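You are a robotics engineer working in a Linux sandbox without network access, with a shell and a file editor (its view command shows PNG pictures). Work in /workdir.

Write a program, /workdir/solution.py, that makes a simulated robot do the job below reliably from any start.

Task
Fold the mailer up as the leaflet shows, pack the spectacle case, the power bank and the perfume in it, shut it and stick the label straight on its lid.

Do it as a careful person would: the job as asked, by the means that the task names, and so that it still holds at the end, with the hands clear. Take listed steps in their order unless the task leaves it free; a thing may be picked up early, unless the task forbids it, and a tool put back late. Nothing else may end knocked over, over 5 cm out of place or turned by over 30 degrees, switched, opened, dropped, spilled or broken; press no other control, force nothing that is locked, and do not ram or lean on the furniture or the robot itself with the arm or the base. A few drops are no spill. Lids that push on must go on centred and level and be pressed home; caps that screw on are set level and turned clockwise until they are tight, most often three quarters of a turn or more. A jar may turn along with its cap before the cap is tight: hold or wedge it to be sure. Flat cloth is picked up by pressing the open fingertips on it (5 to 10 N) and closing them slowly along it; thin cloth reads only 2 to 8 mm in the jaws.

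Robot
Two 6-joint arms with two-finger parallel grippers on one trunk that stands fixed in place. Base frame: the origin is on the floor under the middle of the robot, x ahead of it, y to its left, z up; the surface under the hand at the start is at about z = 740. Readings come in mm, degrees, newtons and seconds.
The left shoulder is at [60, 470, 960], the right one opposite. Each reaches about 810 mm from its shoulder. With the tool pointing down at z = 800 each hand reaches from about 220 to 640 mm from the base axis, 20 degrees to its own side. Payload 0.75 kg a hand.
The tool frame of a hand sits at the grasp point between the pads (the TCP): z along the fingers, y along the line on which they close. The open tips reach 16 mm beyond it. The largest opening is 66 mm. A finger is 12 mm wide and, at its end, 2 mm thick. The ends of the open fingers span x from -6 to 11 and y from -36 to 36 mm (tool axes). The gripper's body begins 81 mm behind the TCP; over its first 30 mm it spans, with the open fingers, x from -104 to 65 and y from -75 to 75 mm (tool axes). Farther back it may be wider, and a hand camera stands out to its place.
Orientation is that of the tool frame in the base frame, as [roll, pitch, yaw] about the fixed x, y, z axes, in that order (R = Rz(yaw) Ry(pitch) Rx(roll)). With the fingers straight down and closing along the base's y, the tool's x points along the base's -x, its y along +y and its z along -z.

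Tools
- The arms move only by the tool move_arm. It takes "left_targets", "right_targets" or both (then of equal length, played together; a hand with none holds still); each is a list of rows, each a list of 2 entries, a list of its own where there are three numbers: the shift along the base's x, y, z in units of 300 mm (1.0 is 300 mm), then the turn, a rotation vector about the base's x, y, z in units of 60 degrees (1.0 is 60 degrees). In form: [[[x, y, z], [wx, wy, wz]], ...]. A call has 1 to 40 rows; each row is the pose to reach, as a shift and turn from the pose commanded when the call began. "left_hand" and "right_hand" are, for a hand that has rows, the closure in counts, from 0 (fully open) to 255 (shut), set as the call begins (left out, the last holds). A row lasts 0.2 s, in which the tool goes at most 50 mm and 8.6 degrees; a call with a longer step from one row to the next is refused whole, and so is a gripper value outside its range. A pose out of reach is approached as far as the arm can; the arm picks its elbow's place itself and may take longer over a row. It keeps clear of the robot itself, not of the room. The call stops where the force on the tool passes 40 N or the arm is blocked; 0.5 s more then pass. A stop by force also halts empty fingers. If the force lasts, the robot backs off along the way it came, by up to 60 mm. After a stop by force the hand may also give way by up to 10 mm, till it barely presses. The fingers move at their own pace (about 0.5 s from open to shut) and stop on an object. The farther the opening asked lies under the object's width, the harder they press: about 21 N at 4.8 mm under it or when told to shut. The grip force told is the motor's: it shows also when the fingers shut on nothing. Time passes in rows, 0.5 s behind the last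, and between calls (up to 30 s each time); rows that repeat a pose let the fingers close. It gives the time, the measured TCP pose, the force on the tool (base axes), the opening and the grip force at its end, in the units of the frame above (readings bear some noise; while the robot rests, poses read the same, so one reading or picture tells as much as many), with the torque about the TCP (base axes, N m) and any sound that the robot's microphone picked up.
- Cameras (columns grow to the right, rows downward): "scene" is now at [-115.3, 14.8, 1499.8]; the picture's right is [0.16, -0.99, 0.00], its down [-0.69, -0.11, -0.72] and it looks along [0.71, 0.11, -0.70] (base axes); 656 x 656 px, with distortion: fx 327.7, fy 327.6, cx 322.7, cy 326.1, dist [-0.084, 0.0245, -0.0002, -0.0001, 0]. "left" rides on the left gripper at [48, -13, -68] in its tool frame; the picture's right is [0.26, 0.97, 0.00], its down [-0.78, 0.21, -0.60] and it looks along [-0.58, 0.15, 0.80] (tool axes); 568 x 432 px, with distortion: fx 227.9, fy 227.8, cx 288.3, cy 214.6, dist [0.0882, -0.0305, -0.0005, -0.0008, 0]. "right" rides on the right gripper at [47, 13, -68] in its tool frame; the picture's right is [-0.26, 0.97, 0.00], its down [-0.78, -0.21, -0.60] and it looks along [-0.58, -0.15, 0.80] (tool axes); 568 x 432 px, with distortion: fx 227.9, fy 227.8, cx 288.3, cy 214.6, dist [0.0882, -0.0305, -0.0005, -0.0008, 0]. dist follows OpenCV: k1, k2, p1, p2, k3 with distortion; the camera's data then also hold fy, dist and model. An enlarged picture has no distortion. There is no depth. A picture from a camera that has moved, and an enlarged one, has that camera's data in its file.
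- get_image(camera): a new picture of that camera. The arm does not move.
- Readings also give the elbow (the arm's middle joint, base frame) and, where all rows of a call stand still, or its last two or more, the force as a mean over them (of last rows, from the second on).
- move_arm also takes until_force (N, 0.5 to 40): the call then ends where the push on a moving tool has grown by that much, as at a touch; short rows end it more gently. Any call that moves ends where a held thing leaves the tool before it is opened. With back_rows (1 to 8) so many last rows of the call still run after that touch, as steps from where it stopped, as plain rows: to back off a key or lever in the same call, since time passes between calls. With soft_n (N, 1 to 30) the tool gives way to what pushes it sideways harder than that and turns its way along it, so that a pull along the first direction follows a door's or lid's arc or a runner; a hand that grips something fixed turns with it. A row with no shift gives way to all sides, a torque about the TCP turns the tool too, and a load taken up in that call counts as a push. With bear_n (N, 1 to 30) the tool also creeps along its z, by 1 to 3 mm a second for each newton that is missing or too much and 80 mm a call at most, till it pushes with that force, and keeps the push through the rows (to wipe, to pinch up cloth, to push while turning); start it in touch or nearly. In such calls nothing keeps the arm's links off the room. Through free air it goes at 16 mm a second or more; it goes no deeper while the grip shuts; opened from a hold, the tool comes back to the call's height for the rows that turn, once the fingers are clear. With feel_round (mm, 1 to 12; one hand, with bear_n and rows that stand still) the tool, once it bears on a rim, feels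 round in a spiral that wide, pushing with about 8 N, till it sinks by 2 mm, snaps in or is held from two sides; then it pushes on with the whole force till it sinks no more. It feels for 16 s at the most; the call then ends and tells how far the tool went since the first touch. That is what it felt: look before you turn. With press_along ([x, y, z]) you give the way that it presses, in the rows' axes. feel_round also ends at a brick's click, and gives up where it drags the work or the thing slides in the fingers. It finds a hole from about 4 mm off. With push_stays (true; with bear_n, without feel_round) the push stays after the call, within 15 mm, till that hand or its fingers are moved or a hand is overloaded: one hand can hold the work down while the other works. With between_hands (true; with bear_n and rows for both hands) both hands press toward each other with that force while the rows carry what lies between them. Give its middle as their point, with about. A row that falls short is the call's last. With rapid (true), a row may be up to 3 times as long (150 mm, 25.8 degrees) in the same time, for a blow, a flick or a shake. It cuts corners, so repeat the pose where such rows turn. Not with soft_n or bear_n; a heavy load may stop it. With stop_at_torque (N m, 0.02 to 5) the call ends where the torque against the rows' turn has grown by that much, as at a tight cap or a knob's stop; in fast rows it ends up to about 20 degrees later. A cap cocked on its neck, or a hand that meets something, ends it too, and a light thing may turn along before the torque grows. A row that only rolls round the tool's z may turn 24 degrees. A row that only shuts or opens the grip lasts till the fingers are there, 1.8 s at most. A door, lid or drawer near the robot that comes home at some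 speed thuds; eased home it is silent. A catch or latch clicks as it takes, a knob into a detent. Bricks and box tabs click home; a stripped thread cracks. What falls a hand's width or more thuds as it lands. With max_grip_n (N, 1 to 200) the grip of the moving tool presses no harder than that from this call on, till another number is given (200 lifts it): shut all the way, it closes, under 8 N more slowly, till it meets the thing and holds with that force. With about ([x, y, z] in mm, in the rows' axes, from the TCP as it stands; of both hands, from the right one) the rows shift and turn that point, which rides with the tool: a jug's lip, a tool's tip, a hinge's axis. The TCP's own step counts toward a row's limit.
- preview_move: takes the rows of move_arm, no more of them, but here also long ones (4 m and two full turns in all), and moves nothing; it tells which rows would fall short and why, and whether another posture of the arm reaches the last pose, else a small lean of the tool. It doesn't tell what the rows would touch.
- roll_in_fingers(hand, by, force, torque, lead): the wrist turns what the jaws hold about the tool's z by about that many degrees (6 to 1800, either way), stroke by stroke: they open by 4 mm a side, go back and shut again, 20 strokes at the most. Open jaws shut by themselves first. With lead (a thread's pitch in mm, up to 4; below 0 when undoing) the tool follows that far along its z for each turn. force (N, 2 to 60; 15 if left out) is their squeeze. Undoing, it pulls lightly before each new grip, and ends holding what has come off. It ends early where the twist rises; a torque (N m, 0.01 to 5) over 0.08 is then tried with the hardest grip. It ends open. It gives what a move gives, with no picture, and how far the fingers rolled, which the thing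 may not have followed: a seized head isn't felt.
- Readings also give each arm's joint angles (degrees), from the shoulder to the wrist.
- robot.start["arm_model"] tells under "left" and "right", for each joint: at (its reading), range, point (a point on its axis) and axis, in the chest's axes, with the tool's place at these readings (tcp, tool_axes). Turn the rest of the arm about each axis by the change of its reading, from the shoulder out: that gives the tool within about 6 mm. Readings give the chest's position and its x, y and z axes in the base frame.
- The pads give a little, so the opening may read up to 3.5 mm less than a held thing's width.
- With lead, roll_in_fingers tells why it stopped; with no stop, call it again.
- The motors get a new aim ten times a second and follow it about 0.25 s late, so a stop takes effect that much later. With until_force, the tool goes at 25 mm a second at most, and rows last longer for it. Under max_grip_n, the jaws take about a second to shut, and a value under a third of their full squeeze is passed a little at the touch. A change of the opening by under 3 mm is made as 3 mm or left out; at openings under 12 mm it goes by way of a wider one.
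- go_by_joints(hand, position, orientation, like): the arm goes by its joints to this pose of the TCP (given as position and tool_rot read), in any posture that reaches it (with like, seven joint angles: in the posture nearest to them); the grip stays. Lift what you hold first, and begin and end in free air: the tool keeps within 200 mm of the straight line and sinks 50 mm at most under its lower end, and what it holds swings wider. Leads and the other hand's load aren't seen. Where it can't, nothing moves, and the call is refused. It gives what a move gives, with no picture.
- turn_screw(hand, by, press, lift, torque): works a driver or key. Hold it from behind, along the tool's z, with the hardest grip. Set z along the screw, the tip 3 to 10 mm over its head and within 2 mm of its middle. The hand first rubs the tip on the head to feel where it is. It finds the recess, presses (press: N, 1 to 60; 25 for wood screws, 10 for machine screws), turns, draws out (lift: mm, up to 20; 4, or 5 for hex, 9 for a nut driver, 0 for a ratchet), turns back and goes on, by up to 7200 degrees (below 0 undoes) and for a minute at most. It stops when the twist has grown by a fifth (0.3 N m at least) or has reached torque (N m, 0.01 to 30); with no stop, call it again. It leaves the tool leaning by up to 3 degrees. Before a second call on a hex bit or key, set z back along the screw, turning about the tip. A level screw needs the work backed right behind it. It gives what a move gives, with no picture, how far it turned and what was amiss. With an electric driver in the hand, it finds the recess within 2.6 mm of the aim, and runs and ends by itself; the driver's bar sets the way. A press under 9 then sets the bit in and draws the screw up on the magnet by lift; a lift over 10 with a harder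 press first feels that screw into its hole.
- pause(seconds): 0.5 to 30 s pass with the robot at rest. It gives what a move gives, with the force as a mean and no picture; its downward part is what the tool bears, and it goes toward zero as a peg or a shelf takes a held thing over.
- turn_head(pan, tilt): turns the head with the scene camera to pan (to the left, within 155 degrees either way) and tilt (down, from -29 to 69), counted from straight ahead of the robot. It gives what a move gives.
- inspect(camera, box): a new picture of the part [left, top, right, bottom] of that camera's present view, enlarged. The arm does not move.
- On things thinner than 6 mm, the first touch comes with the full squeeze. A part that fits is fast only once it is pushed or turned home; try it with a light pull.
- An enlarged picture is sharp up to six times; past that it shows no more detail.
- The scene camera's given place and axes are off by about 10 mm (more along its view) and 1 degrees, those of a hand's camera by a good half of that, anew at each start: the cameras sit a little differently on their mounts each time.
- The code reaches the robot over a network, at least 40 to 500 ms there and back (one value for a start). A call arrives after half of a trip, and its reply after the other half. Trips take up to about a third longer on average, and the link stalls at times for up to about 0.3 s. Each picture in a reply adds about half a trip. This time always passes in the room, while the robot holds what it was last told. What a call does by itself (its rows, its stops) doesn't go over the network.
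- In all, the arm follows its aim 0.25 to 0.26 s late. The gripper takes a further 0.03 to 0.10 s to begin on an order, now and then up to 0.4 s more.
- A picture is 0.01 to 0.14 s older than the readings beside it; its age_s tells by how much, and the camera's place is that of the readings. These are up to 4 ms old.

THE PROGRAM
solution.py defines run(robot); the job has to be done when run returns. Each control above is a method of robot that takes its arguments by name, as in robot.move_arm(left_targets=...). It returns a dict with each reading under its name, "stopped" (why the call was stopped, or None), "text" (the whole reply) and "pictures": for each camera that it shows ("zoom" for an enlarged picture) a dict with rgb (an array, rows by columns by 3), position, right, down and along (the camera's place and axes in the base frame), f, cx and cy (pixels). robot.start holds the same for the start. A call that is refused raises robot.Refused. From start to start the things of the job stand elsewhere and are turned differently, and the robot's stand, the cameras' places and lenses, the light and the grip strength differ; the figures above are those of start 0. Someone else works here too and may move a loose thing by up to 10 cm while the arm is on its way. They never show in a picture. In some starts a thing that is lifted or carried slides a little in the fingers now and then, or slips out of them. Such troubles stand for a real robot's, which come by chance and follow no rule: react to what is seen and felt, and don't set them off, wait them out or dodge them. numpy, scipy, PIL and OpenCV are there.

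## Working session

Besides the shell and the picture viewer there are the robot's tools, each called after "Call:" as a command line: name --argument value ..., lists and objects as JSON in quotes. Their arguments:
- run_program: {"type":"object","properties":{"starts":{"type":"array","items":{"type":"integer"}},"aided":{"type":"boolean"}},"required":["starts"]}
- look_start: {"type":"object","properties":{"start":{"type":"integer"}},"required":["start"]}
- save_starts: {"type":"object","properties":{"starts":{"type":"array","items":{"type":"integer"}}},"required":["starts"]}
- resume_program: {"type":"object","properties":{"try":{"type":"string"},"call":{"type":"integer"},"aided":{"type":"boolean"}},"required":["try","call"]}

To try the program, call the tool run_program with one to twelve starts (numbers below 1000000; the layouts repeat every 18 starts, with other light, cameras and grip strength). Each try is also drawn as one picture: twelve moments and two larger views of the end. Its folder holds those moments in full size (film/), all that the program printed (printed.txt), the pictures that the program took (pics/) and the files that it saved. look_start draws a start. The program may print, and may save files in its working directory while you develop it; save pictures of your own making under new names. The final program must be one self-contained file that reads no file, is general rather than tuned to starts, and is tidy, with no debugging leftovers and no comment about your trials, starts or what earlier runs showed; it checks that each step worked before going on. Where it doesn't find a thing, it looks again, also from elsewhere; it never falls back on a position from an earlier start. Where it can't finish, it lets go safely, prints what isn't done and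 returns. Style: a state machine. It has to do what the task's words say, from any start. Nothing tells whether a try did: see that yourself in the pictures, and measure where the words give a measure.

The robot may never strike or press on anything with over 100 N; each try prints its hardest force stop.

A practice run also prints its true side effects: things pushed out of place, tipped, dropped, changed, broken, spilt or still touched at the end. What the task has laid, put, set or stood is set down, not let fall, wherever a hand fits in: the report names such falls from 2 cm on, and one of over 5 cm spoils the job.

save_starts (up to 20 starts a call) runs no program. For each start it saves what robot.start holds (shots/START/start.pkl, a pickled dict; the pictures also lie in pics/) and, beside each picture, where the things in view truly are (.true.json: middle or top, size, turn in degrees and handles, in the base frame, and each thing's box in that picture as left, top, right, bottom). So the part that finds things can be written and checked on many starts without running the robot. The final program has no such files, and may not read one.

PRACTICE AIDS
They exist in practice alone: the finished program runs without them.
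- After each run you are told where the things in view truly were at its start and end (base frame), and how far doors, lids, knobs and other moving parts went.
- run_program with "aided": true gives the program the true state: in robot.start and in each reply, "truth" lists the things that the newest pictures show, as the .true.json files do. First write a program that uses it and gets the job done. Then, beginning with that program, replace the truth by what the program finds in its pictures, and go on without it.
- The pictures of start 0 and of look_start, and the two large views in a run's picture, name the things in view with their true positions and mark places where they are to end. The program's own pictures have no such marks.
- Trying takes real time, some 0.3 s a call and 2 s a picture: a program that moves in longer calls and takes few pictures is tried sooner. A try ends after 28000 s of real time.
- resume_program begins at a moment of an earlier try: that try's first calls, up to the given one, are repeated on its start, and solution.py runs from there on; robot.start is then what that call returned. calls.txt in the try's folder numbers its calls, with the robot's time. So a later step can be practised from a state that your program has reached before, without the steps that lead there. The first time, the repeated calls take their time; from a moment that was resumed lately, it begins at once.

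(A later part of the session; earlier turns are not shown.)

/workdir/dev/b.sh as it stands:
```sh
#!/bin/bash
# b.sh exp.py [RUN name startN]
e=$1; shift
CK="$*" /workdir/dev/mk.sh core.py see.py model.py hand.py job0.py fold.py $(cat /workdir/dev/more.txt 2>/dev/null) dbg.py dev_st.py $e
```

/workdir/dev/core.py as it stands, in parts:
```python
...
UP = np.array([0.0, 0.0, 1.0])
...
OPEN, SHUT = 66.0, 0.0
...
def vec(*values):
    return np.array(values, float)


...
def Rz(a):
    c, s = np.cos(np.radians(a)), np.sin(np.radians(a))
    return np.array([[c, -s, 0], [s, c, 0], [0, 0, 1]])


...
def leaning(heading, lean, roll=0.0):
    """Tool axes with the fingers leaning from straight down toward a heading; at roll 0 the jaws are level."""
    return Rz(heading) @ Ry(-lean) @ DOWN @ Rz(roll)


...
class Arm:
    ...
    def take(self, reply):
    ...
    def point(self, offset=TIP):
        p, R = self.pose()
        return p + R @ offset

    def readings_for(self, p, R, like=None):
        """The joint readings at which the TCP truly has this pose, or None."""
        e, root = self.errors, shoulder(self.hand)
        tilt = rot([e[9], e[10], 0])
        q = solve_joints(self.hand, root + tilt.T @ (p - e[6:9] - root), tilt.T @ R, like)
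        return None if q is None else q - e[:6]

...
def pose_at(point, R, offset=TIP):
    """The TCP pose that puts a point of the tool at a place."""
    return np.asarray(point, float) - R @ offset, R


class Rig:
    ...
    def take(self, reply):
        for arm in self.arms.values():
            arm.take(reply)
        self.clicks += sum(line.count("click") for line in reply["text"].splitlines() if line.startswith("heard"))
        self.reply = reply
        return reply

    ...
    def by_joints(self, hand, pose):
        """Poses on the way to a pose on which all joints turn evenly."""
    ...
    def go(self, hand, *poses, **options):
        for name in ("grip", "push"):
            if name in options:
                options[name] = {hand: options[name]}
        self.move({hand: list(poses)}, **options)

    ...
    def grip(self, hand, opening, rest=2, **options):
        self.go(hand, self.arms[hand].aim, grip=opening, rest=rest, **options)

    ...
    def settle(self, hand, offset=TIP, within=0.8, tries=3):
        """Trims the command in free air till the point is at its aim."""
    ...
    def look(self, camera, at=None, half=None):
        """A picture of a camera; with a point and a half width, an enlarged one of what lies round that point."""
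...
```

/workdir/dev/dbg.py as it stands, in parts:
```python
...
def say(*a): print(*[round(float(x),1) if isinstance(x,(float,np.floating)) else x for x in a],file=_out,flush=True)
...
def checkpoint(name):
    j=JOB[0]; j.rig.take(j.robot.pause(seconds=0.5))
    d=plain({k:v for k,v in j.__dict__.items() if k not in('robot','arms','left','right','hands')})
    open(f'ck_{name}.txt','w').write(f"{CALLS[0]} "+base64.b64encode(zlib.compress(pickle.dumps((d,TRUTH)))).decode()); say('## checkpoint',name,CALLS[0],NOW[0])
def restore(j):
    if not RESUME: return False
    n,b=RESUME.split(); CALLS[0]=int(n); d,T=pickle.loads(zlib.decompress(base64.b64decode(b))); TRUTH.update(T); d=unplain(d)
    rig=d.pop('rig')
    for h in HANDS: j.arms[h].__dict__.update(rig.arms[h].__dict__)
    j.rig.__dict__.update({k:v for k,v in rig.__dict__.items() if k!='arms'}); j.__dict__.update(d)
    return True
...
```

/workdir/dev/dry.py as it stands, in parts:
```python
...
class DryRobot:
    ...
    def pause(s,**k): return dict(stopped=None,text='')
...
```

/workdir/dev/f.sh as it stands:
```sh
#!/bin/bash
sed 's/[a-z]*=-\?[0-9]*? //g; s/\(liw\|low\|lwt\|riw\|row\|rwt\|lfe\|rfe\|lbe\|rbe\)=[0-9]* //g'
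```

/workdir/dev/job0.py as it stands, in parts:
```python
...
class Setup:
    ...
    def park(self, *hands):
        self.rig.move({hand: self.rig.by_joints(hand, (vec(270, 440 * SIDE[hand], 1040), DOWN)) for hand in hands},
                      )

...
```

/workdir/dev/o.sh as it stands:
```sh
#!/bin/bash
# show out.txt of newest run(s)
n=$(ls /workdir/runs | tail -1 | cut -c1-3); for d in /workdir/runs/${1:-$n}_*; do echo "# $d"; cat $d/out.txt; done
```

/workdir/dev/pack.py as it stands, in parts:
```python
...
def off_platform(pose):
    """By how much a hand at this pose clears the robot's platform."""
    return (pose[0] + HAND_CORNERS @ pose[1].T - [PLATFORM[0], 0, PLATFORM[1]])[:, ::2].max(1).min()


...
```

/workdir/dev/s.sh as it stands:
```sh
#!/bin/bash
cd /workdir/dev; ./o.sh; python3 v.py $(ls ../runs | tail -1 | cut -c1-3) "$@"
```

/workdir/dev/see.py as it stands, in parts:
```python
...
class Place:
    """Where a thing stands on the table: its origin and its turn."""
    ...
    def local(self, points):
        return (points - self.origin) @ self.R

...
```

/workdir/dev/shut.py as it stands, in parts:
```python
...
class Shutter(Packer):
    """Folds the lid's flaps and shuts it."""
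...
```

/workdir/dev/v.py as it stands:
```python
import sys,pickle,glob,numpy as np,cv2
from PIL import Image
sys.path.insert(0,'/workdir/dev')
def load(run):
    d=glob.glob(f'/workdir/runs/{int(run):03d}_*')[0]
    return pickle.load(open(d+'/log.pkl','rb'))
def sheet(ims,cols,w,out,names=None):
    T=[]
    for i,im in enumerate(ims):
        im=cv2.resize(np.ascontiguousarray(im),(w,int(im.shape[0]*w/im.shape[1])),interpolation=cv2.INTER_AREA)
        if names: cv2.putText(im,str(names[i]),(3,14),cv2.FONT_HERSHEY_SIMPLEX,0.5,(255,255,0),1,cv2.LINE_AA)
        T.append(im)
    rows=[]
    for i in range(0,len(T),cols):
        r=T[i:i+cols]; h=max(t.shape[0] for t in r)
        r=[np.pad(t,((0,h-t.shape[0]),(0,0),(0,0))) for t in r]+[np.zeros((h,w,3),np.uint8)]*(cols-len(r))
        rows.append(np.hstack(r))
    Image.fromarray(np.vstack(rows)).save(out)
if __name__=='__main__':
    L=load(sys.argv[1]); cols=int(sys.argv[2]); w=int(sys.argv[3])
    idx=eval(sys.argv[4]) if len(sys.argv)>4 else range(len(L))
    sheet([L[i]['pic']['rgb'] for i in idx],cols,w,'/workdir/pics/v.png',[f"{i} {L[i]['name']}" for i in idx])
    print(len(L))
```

View /workdir/pics/v.png

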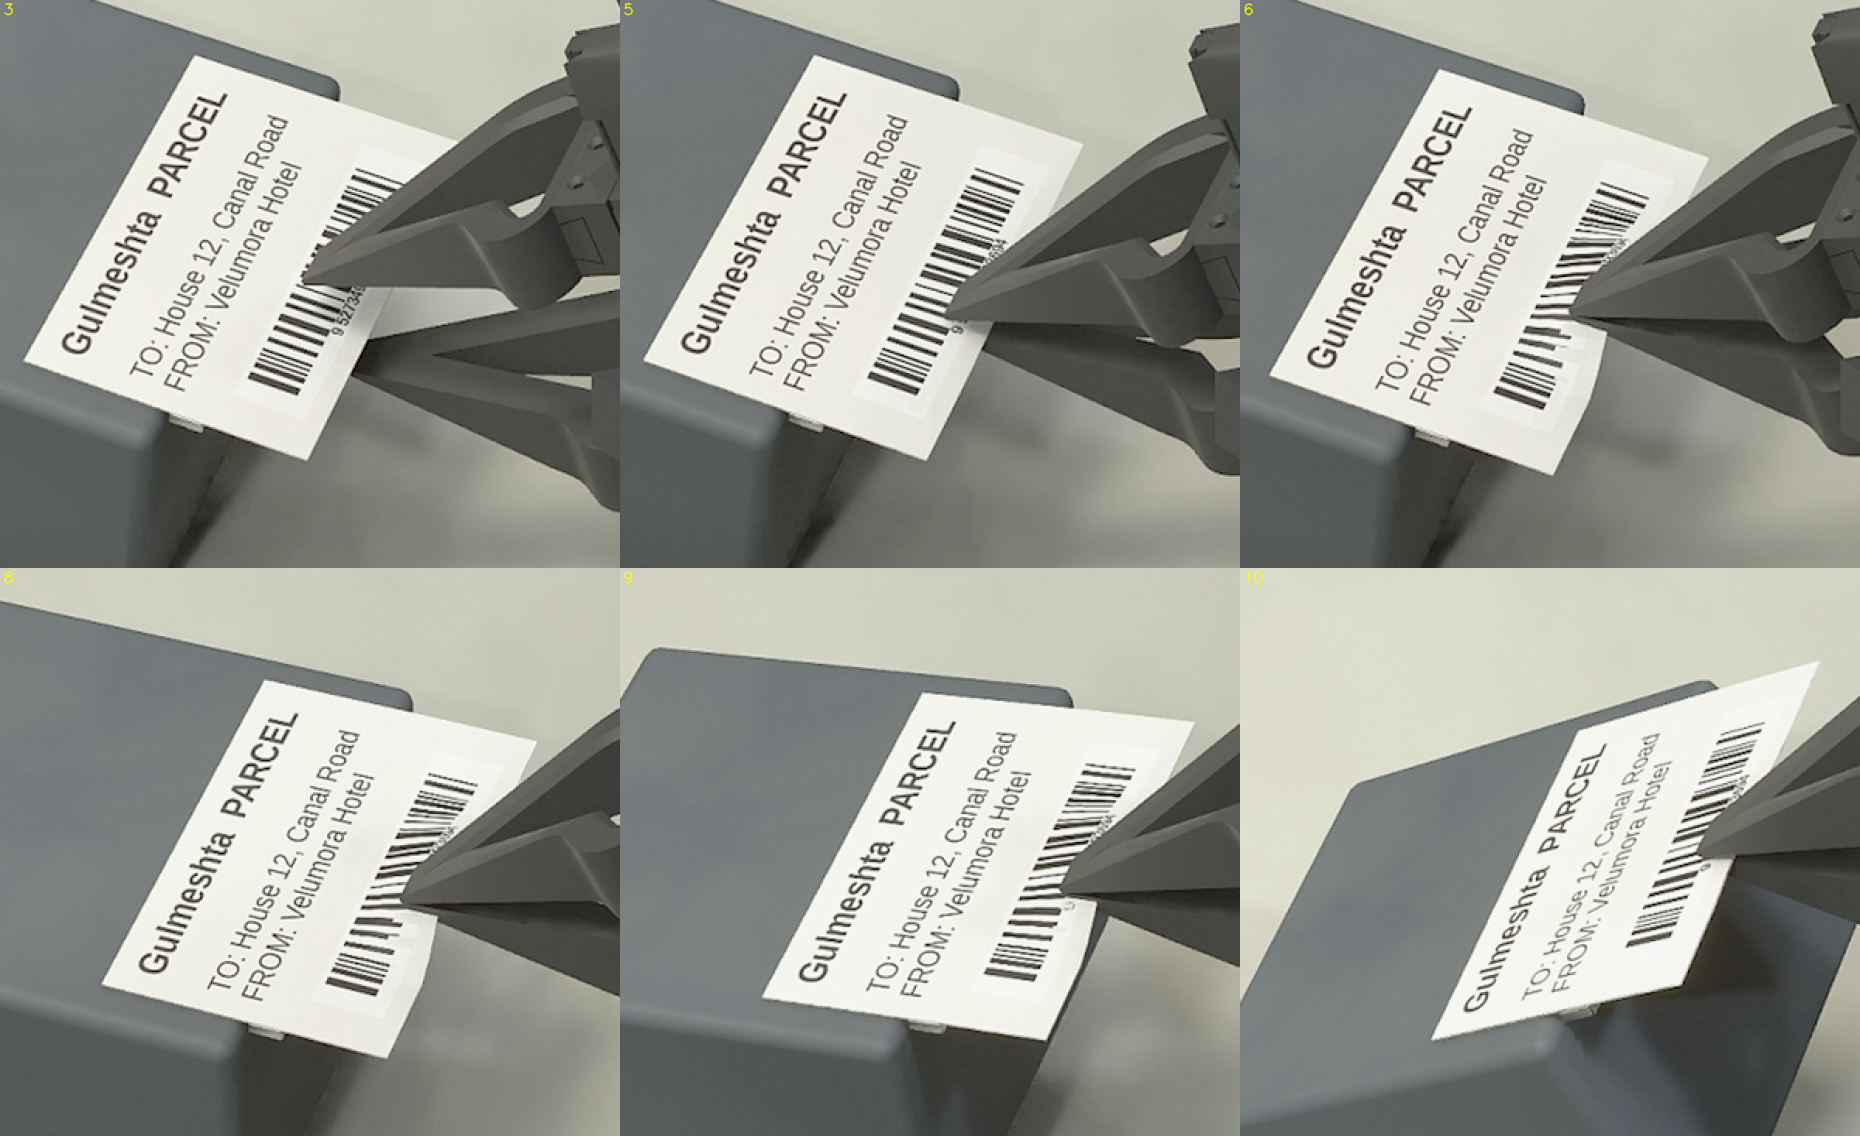

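```bash
cd /workdir/dev; cat > e31.py <<'E'
def lab_st(tag,at,half=90):
    j=JOB[0]; j.rig.look('scene',at,half,name=tag); t=TRUTH['label']; a=j.arms['right']; f=TRUTH['label feeder']
    rel=Place(*f['centre'][:2],f['yaw']+90,815).local(vec(*t['centre']))
    say(tag,'tip',j.lab.local(a.point()),'F',j.lab.R.T@a.force,'g',a.gap,'rel',rel,t['yaw'],t['tilt'],t['foot_top_z'],'feeder',j.lab.local(vec(*f['centre'])),f['tilt'])
    return np.linalg.norm(rel-vec(-50,0,0))>10
@guarded
def run(robot):
    j=JOB[0]=Shutter(robot); rig=j.rig; L,R=j.hands; restore(j)
    j.park('left','right')
    rig.take(robot.turn_head(pan=-25,tilt=55)); rig.look('scene',name='wide'); off=vec(0,0,12)
    for h,tilt,spot,pulls in ((0,26,(-22,0,0),([(-4,0,0),(-8,0,0),(-13,0,0),(-20,0,0),(0,0,0)],[(2,0,5),(6,0,9),(12,0,13),(20,0,16),(0,0,0)])),
                              (90,11,(-23,-42,0),([(0,0,4),(0,0,8),(0,0,14),(0,0,22),(0,0,0)],[(-4,0,0),(-8,0,0),(-14,0,0),(-22,0,0),(0,0,0)]))):
        t=TRUTH['label']; j.lab=lab=Place(t['centre'][0]+j.bias[0]*0.5,t['centre'][1]+j.bias[1]*0.5,t['yaw']+90,815)
        Rl=lab.R@leaning(h,90-tilt,90 if h==0 else 270); spot=vec(*spot); way=Rz(h)[:,0]
        def at(by): return pose_at(lab.at(spot+by),Rl,off)
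        say(R.arm.readings_for(*at(0*UP)),off_platform(at(-20*way)))
        rig.go('right',*rig.by_joints('right',at(-22*way+90*UP)),at(-22*way+4*UP),grip=26); rig.settle('right')
        rig.go('right',at(0*UP),step=6); rig.settle('right')
        rig.grip('right',SHUT,rest=3); lab_st('shut',lab.at(-20,0,0)); say(rig.reply['text'][:600])
        rig.take(robot.pause(seconds=2)); free=lab_st('wait',lab.at(-20,0,0))
        for pull in pulls:
            for by in pull:
                if free: break
                if np.linalg.norm(R.arm.force)>16 and any(by): continue
                rig.go('right',at(vec(*by)),step=4,rest=1); free=lab_st(str(by),lab.at(-20,0,0))
        if free: break
        rig.grip('right',26); lab_st('open',lab.at(-20,0,0)); rig.go('right',at(-22*way+4*UP),at(-22*way+120*UP)); free=lab_st('away',lab.at(-20,0,0)); j.park('right')
    if free: rig.go('right',at(vec(-10,0,70))); lab_st('up',lab.at(-20,0,50))
    checkpoint('o')
E
./b.sh e31.py 063 n start5
```

```text
resume 063_start5 call 540
```

Call:
resume_program --try "063_start5" --call 540 --aided true

```text
start 5: the program ran to its end; ended at 781 s after 4 calls; force stops 0; side effects: none; picture: runs/066_start5/film.png
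truly, at the start (base frame, mm): mailer middle [298.0, 5.0, 741.0], turned -68.0 degrees; spectacle case middle [339.0, 521.0, 753.0], turned 92.0 degrees; mailer inside top [302.0, 6.0, 743.0], turned -68.0 degrees; power bank middle [429.0, 335.0, 750.0], turned 102.0 degrees; perfume middle [271.0, 335.0, 753.0], turned -89.0 degrees; label middle [349.0, -355.0, 815.0], turned -51.0 degrees; mailer right outer wall middle [346.0, -116.0, 741.0], turned to -0.0 degrees (shut 90.0, open 0.0); mailer back wall middle [383.0, 38.0, 741.0], turned to -0.0 degrees (shut 90.0, open 0.0); mailer right back ear middle [426.0, -75.0, 741.0], turned to 0.0 degrees (shut 90.0, open 0.0); mailer right wall top middle [359.0, -148.0, 741.0], turned to 0.0 degrees (shut 90.0, open 0.0); mailer front wall middle [214.0, -28.0, 741.0], turned to 0.0 degrees (shut 90.0, open 0.0); mailer right front ear middle [260.0, -141.0, 741.0], turned to -0.0 degrees (shut 90.0, open 0.0); mailer right inner wall middle [372.0, -180.0, 741.0], turned to 0.0 degrees (shut 90.0, open 0.0); mailer right lid wing middle [506.0, -31.0, 741.0], turned to 0.0 degrees (shut 90.0, open 0.0); mailer lid middle [465.0, 71.0, 741.0], turned to -0.0 degrees (shut 90.0, open 0.0); mailer left back ear middle [336.0, 151.0, 741.0], turned to 0.0 degrees (shut 90.0, open 0.0)
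truly, at the end (base frame, mm): label middle [349.0, -355.0, 815.0], turned -51.0 degrees; label feeder middle [388.0, -324.0, 777.0], turned -51.0 degrees; mailer right wall top middle [375.0, -85.0, 805.0], turned to 80.3 degrees (shut 90.0, open 0.0); mailer right outer wall middle [375.0, -89.0, 773.0], turned to 89.6 degrees (shut 90.0, open 0.0); mailer right inner wall middle [376.0, -81.0, 775.0], turned to 98.9 degrees (shut 90.0, open 0.0); mailer front wall middle [319.0, 12.0, 773.0], turned to 89.3 degrees (shut 90.0, open 0.0); mailer tuck flap middle [322.0, 12.0, 772.0], turned to 88.2 degrees (shut 90.0, open 0.0); mailer lid middle [379.0, 10.0, 802.0], turned to 91.4 degrees (shut 90.0, open 0.0); mailer left wall top middle [381.0, 105.0, 805.0], turned to 81.6 degrees (shut 90.0, open 0.0); mailer back wall middle [437.0, 8.0, 773.0], turned to 90.9 degrees (shut 90.0, open 0.0); mailer left outer wall middle [381.0, 108.0, 773.0], turned to 89.6 degrees (shut 90.0, open 0.0); mailer left inner wall middle [381.0, 101.0, 774.0], turned to 97.7 degrees (shut 90.0, open 0.0); mailer left lid wing middle [382.0, 96.0, 779.0], turned to 93.2 degrees (shut 90.0, open 0.0); basket middle [505.0, 685.0, 756.0], turned -90.0 degrees
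truly, parts that move: mailer right outer wall turns from 90 (shut) to 0 (open) degrees: -0 at the start, -0 to 89.6 on the way, 89.6 at the end; mailer back wall turns from 90 (shut) to 0 (open) degrees: -0 at the start, -0 to 90.9 on the way, 90.9 at the end; mailer right back ear turns from 90 (shut) to 0 (open) degrees: 0 at the start, 0 to 0 on the way, 0 at the end; mailer right wall top turns from 90 (shut) to 0 (open) degrees: 0 at the start, 0 to 80.3 on the way, 80.3 at the end; mailer front wall turns from 90 (shut) to 0 (open) degrees: 0 at the start, 0 to 89.3 on the way, 89.3 at the end; mailer right front ear turns from 90 (shut) to 0 (open) degrees: -0 at the start, -0 to -0 on the way, -0 at the end; mailer right inner wall turns from 90 (shut) to 0 (open) degrees: 0 at the start, 0 to 98.9 on the way, 98.9 at the end; mailer right lid wing turns from 90 (shut) to 0 (open) degrees: 0 at the start, 0 to 91.8 on the way, 91.8 at the end
```

```bash
cd /workdir/dev; ./s.sh 6 300 "range(1,len(L))" | ./f.sh
```

```text
# /workdir/runs/066_start5
[ -7.9  25.6 166.  134.4  72.5 -97.7] 5.7
   TEXT 544 right hand out of reach, approached as far as the arm can: row 21 (row 21: the arm would meet the robot's body; short by 13.0 mm and 0.0 degrees)
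TROUBLE a hand fell short of its way
real 9 robot 780.6 calls 544Traceback (most recent call last):
  File "/workdir/dev/v.py", line 22, in <module>
    sheet([L[i]['pic']['rgb'] for i in idx],cols,w,'/workdir/pics/v.png',[f"{i} {L[i]['name']}" for i in idx])
    ~~~~~^^^^^^^^^^^^^^^^^^^^^^^^^^^^^^^^^^^^^^^^^^^^^^^^^^^^^^^^^^^^^^^^^^^^^^^^^^^^^^^^^^^^^^^^^^^^^^^^^^^^^
  File "/workdir/dev/v.py", line 18, in sheet
    Image.fromarray(np.vstack(rows)).save(out)
                    ~~~~~~~~~^^^^^^
    return _nx.concatenate(arrs, 0, dtype=dtype, casting=casting)
           ~~~~~~~~~~~~~~~^^^^^^^^^^^^^^^^^^^^^^^^^^^^^^^^^^^^^^^
ValueError: need at least one array to concatenate
```

View /workdir/pics/v.png

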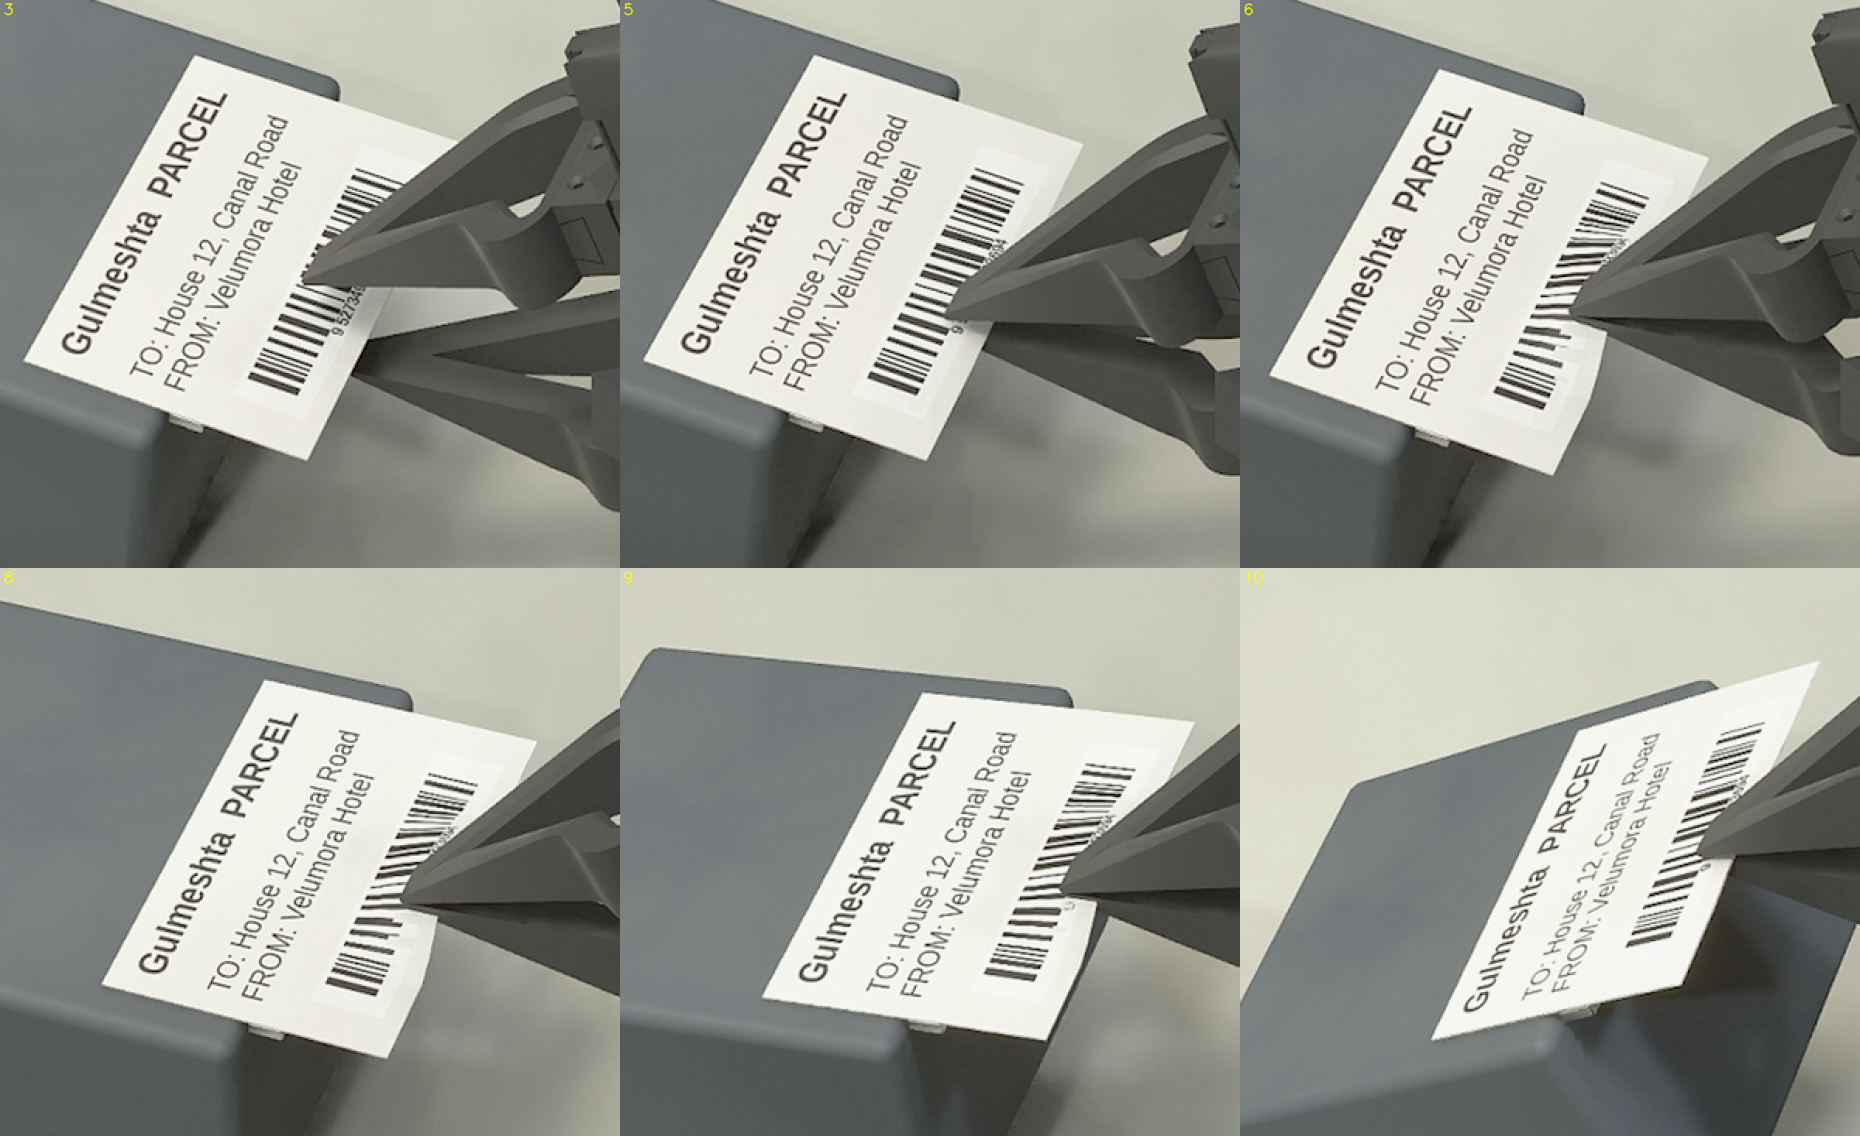

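```bash
cd /workdir; ls dev; wc -l dev/*.py | tail -70
```

```text
b.sh
cal.pkl
core.py
d1.py
d2.py
d3.py
dbg.py
dev_st.py
dry.py
e1.py
e10.py
e11.py
e12.py
e13.py
e14.py
e15.py
e16.py
e17.py
e18.py
e19.py
e2.py
e20.py
e21.py
e22.py
e23.py
e24.py
e25.py
e26.py
e27.py
e28.py
e29.py
e3.py
e30.py
e31.py
e4.py
e5.py
e6.py
e7.py
e8.py
e9.py
f.sh
fold.py
fold_v1.py
goods.py
hand.py
job0.py
lib0.py
mk.sh
model.py
more.txt
o.sh
opt.py
pack.py
s.sh
see.py
shut.py
shut_v1.py
shut_v2.py
t1.py
t10.py
t11.py
t12.py
t13.py
t14.py
t15.py
t16.py
t17.py
t18.py
t19.py
t2.py
t20.py
t21.py
t22.py
t23.py
t24.py
t25.py
t26.py
t3.py
t4.py
t5.py
t6.py
t7.py
t8.py
t9.py
v.py
vis0.py
    26 dev/e12.py
    21 dev/e13.py
    37 dev/e14.py
    17 dev/e15.py
     8 dev/e16.py
    12 dev/e17.py
    17 dev/e18.py
    21 dev/e19.py
    23 dev/e2.py
     6 dev/e20.py
     8 dev/e21.py
     9 dev/e22.py
    22 dev/e23.py
    17 dev/e24.py
    27 dev/e25.py
    15 dev/e26.py
     8 dev/e27.py
    19 dev/e28.py
    11 dev/e29.py
    31 dev/e3.py
     9 dev/e30.py
    29 dev/e31.py
    31 dev/e4.py
    27 dev/e5.py
    27 dev/e6.py
    18 dev/e7.py
    23 dev/e8.py
    19 dev/e9.py
   344 dev/fold.py
   163 dev/fold_v1.py
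    90 dev/goods.py
    54 dev/hand.py
    69 dev/job0.py
   113 dev/lib0.py
    31 dev/model.py
    39 dev/opt.py
    92 dev/pack.py
   235 dev/see.py
    99 dev/shut.py
    83 dev/shut_v1.py
    97 dev/shut_v2.py
    34 dev/t1.py
     7 dev/t10.py
    11 dev/t11.py
     7 dev/t12.py
    14 dev/t13.py
    14 dev/t14.py
    10 dev/t15.py
    22 dev/t16.py
    19 dev/t17.py
    19 dev/t18.py
    11 dev/t19.py
    15 dev/t2.py
    13 dev/t20.py
    15 dev/t21.py
    23 dev/t22.py
     9 dev/t23.py
     9 dev/t24.py
    12 dev/t25.py
    34 dev/t26.py
     7 dev/t3.py
    31 dev/t4.py
    27 dev/t5.py
    23 dev/t6.py
    38 dev/t7.py
    33 dev/t8.py
    31 dev/t9.py
    23 dev/v.py
    41 dev/vis0.py
  3276 total
```

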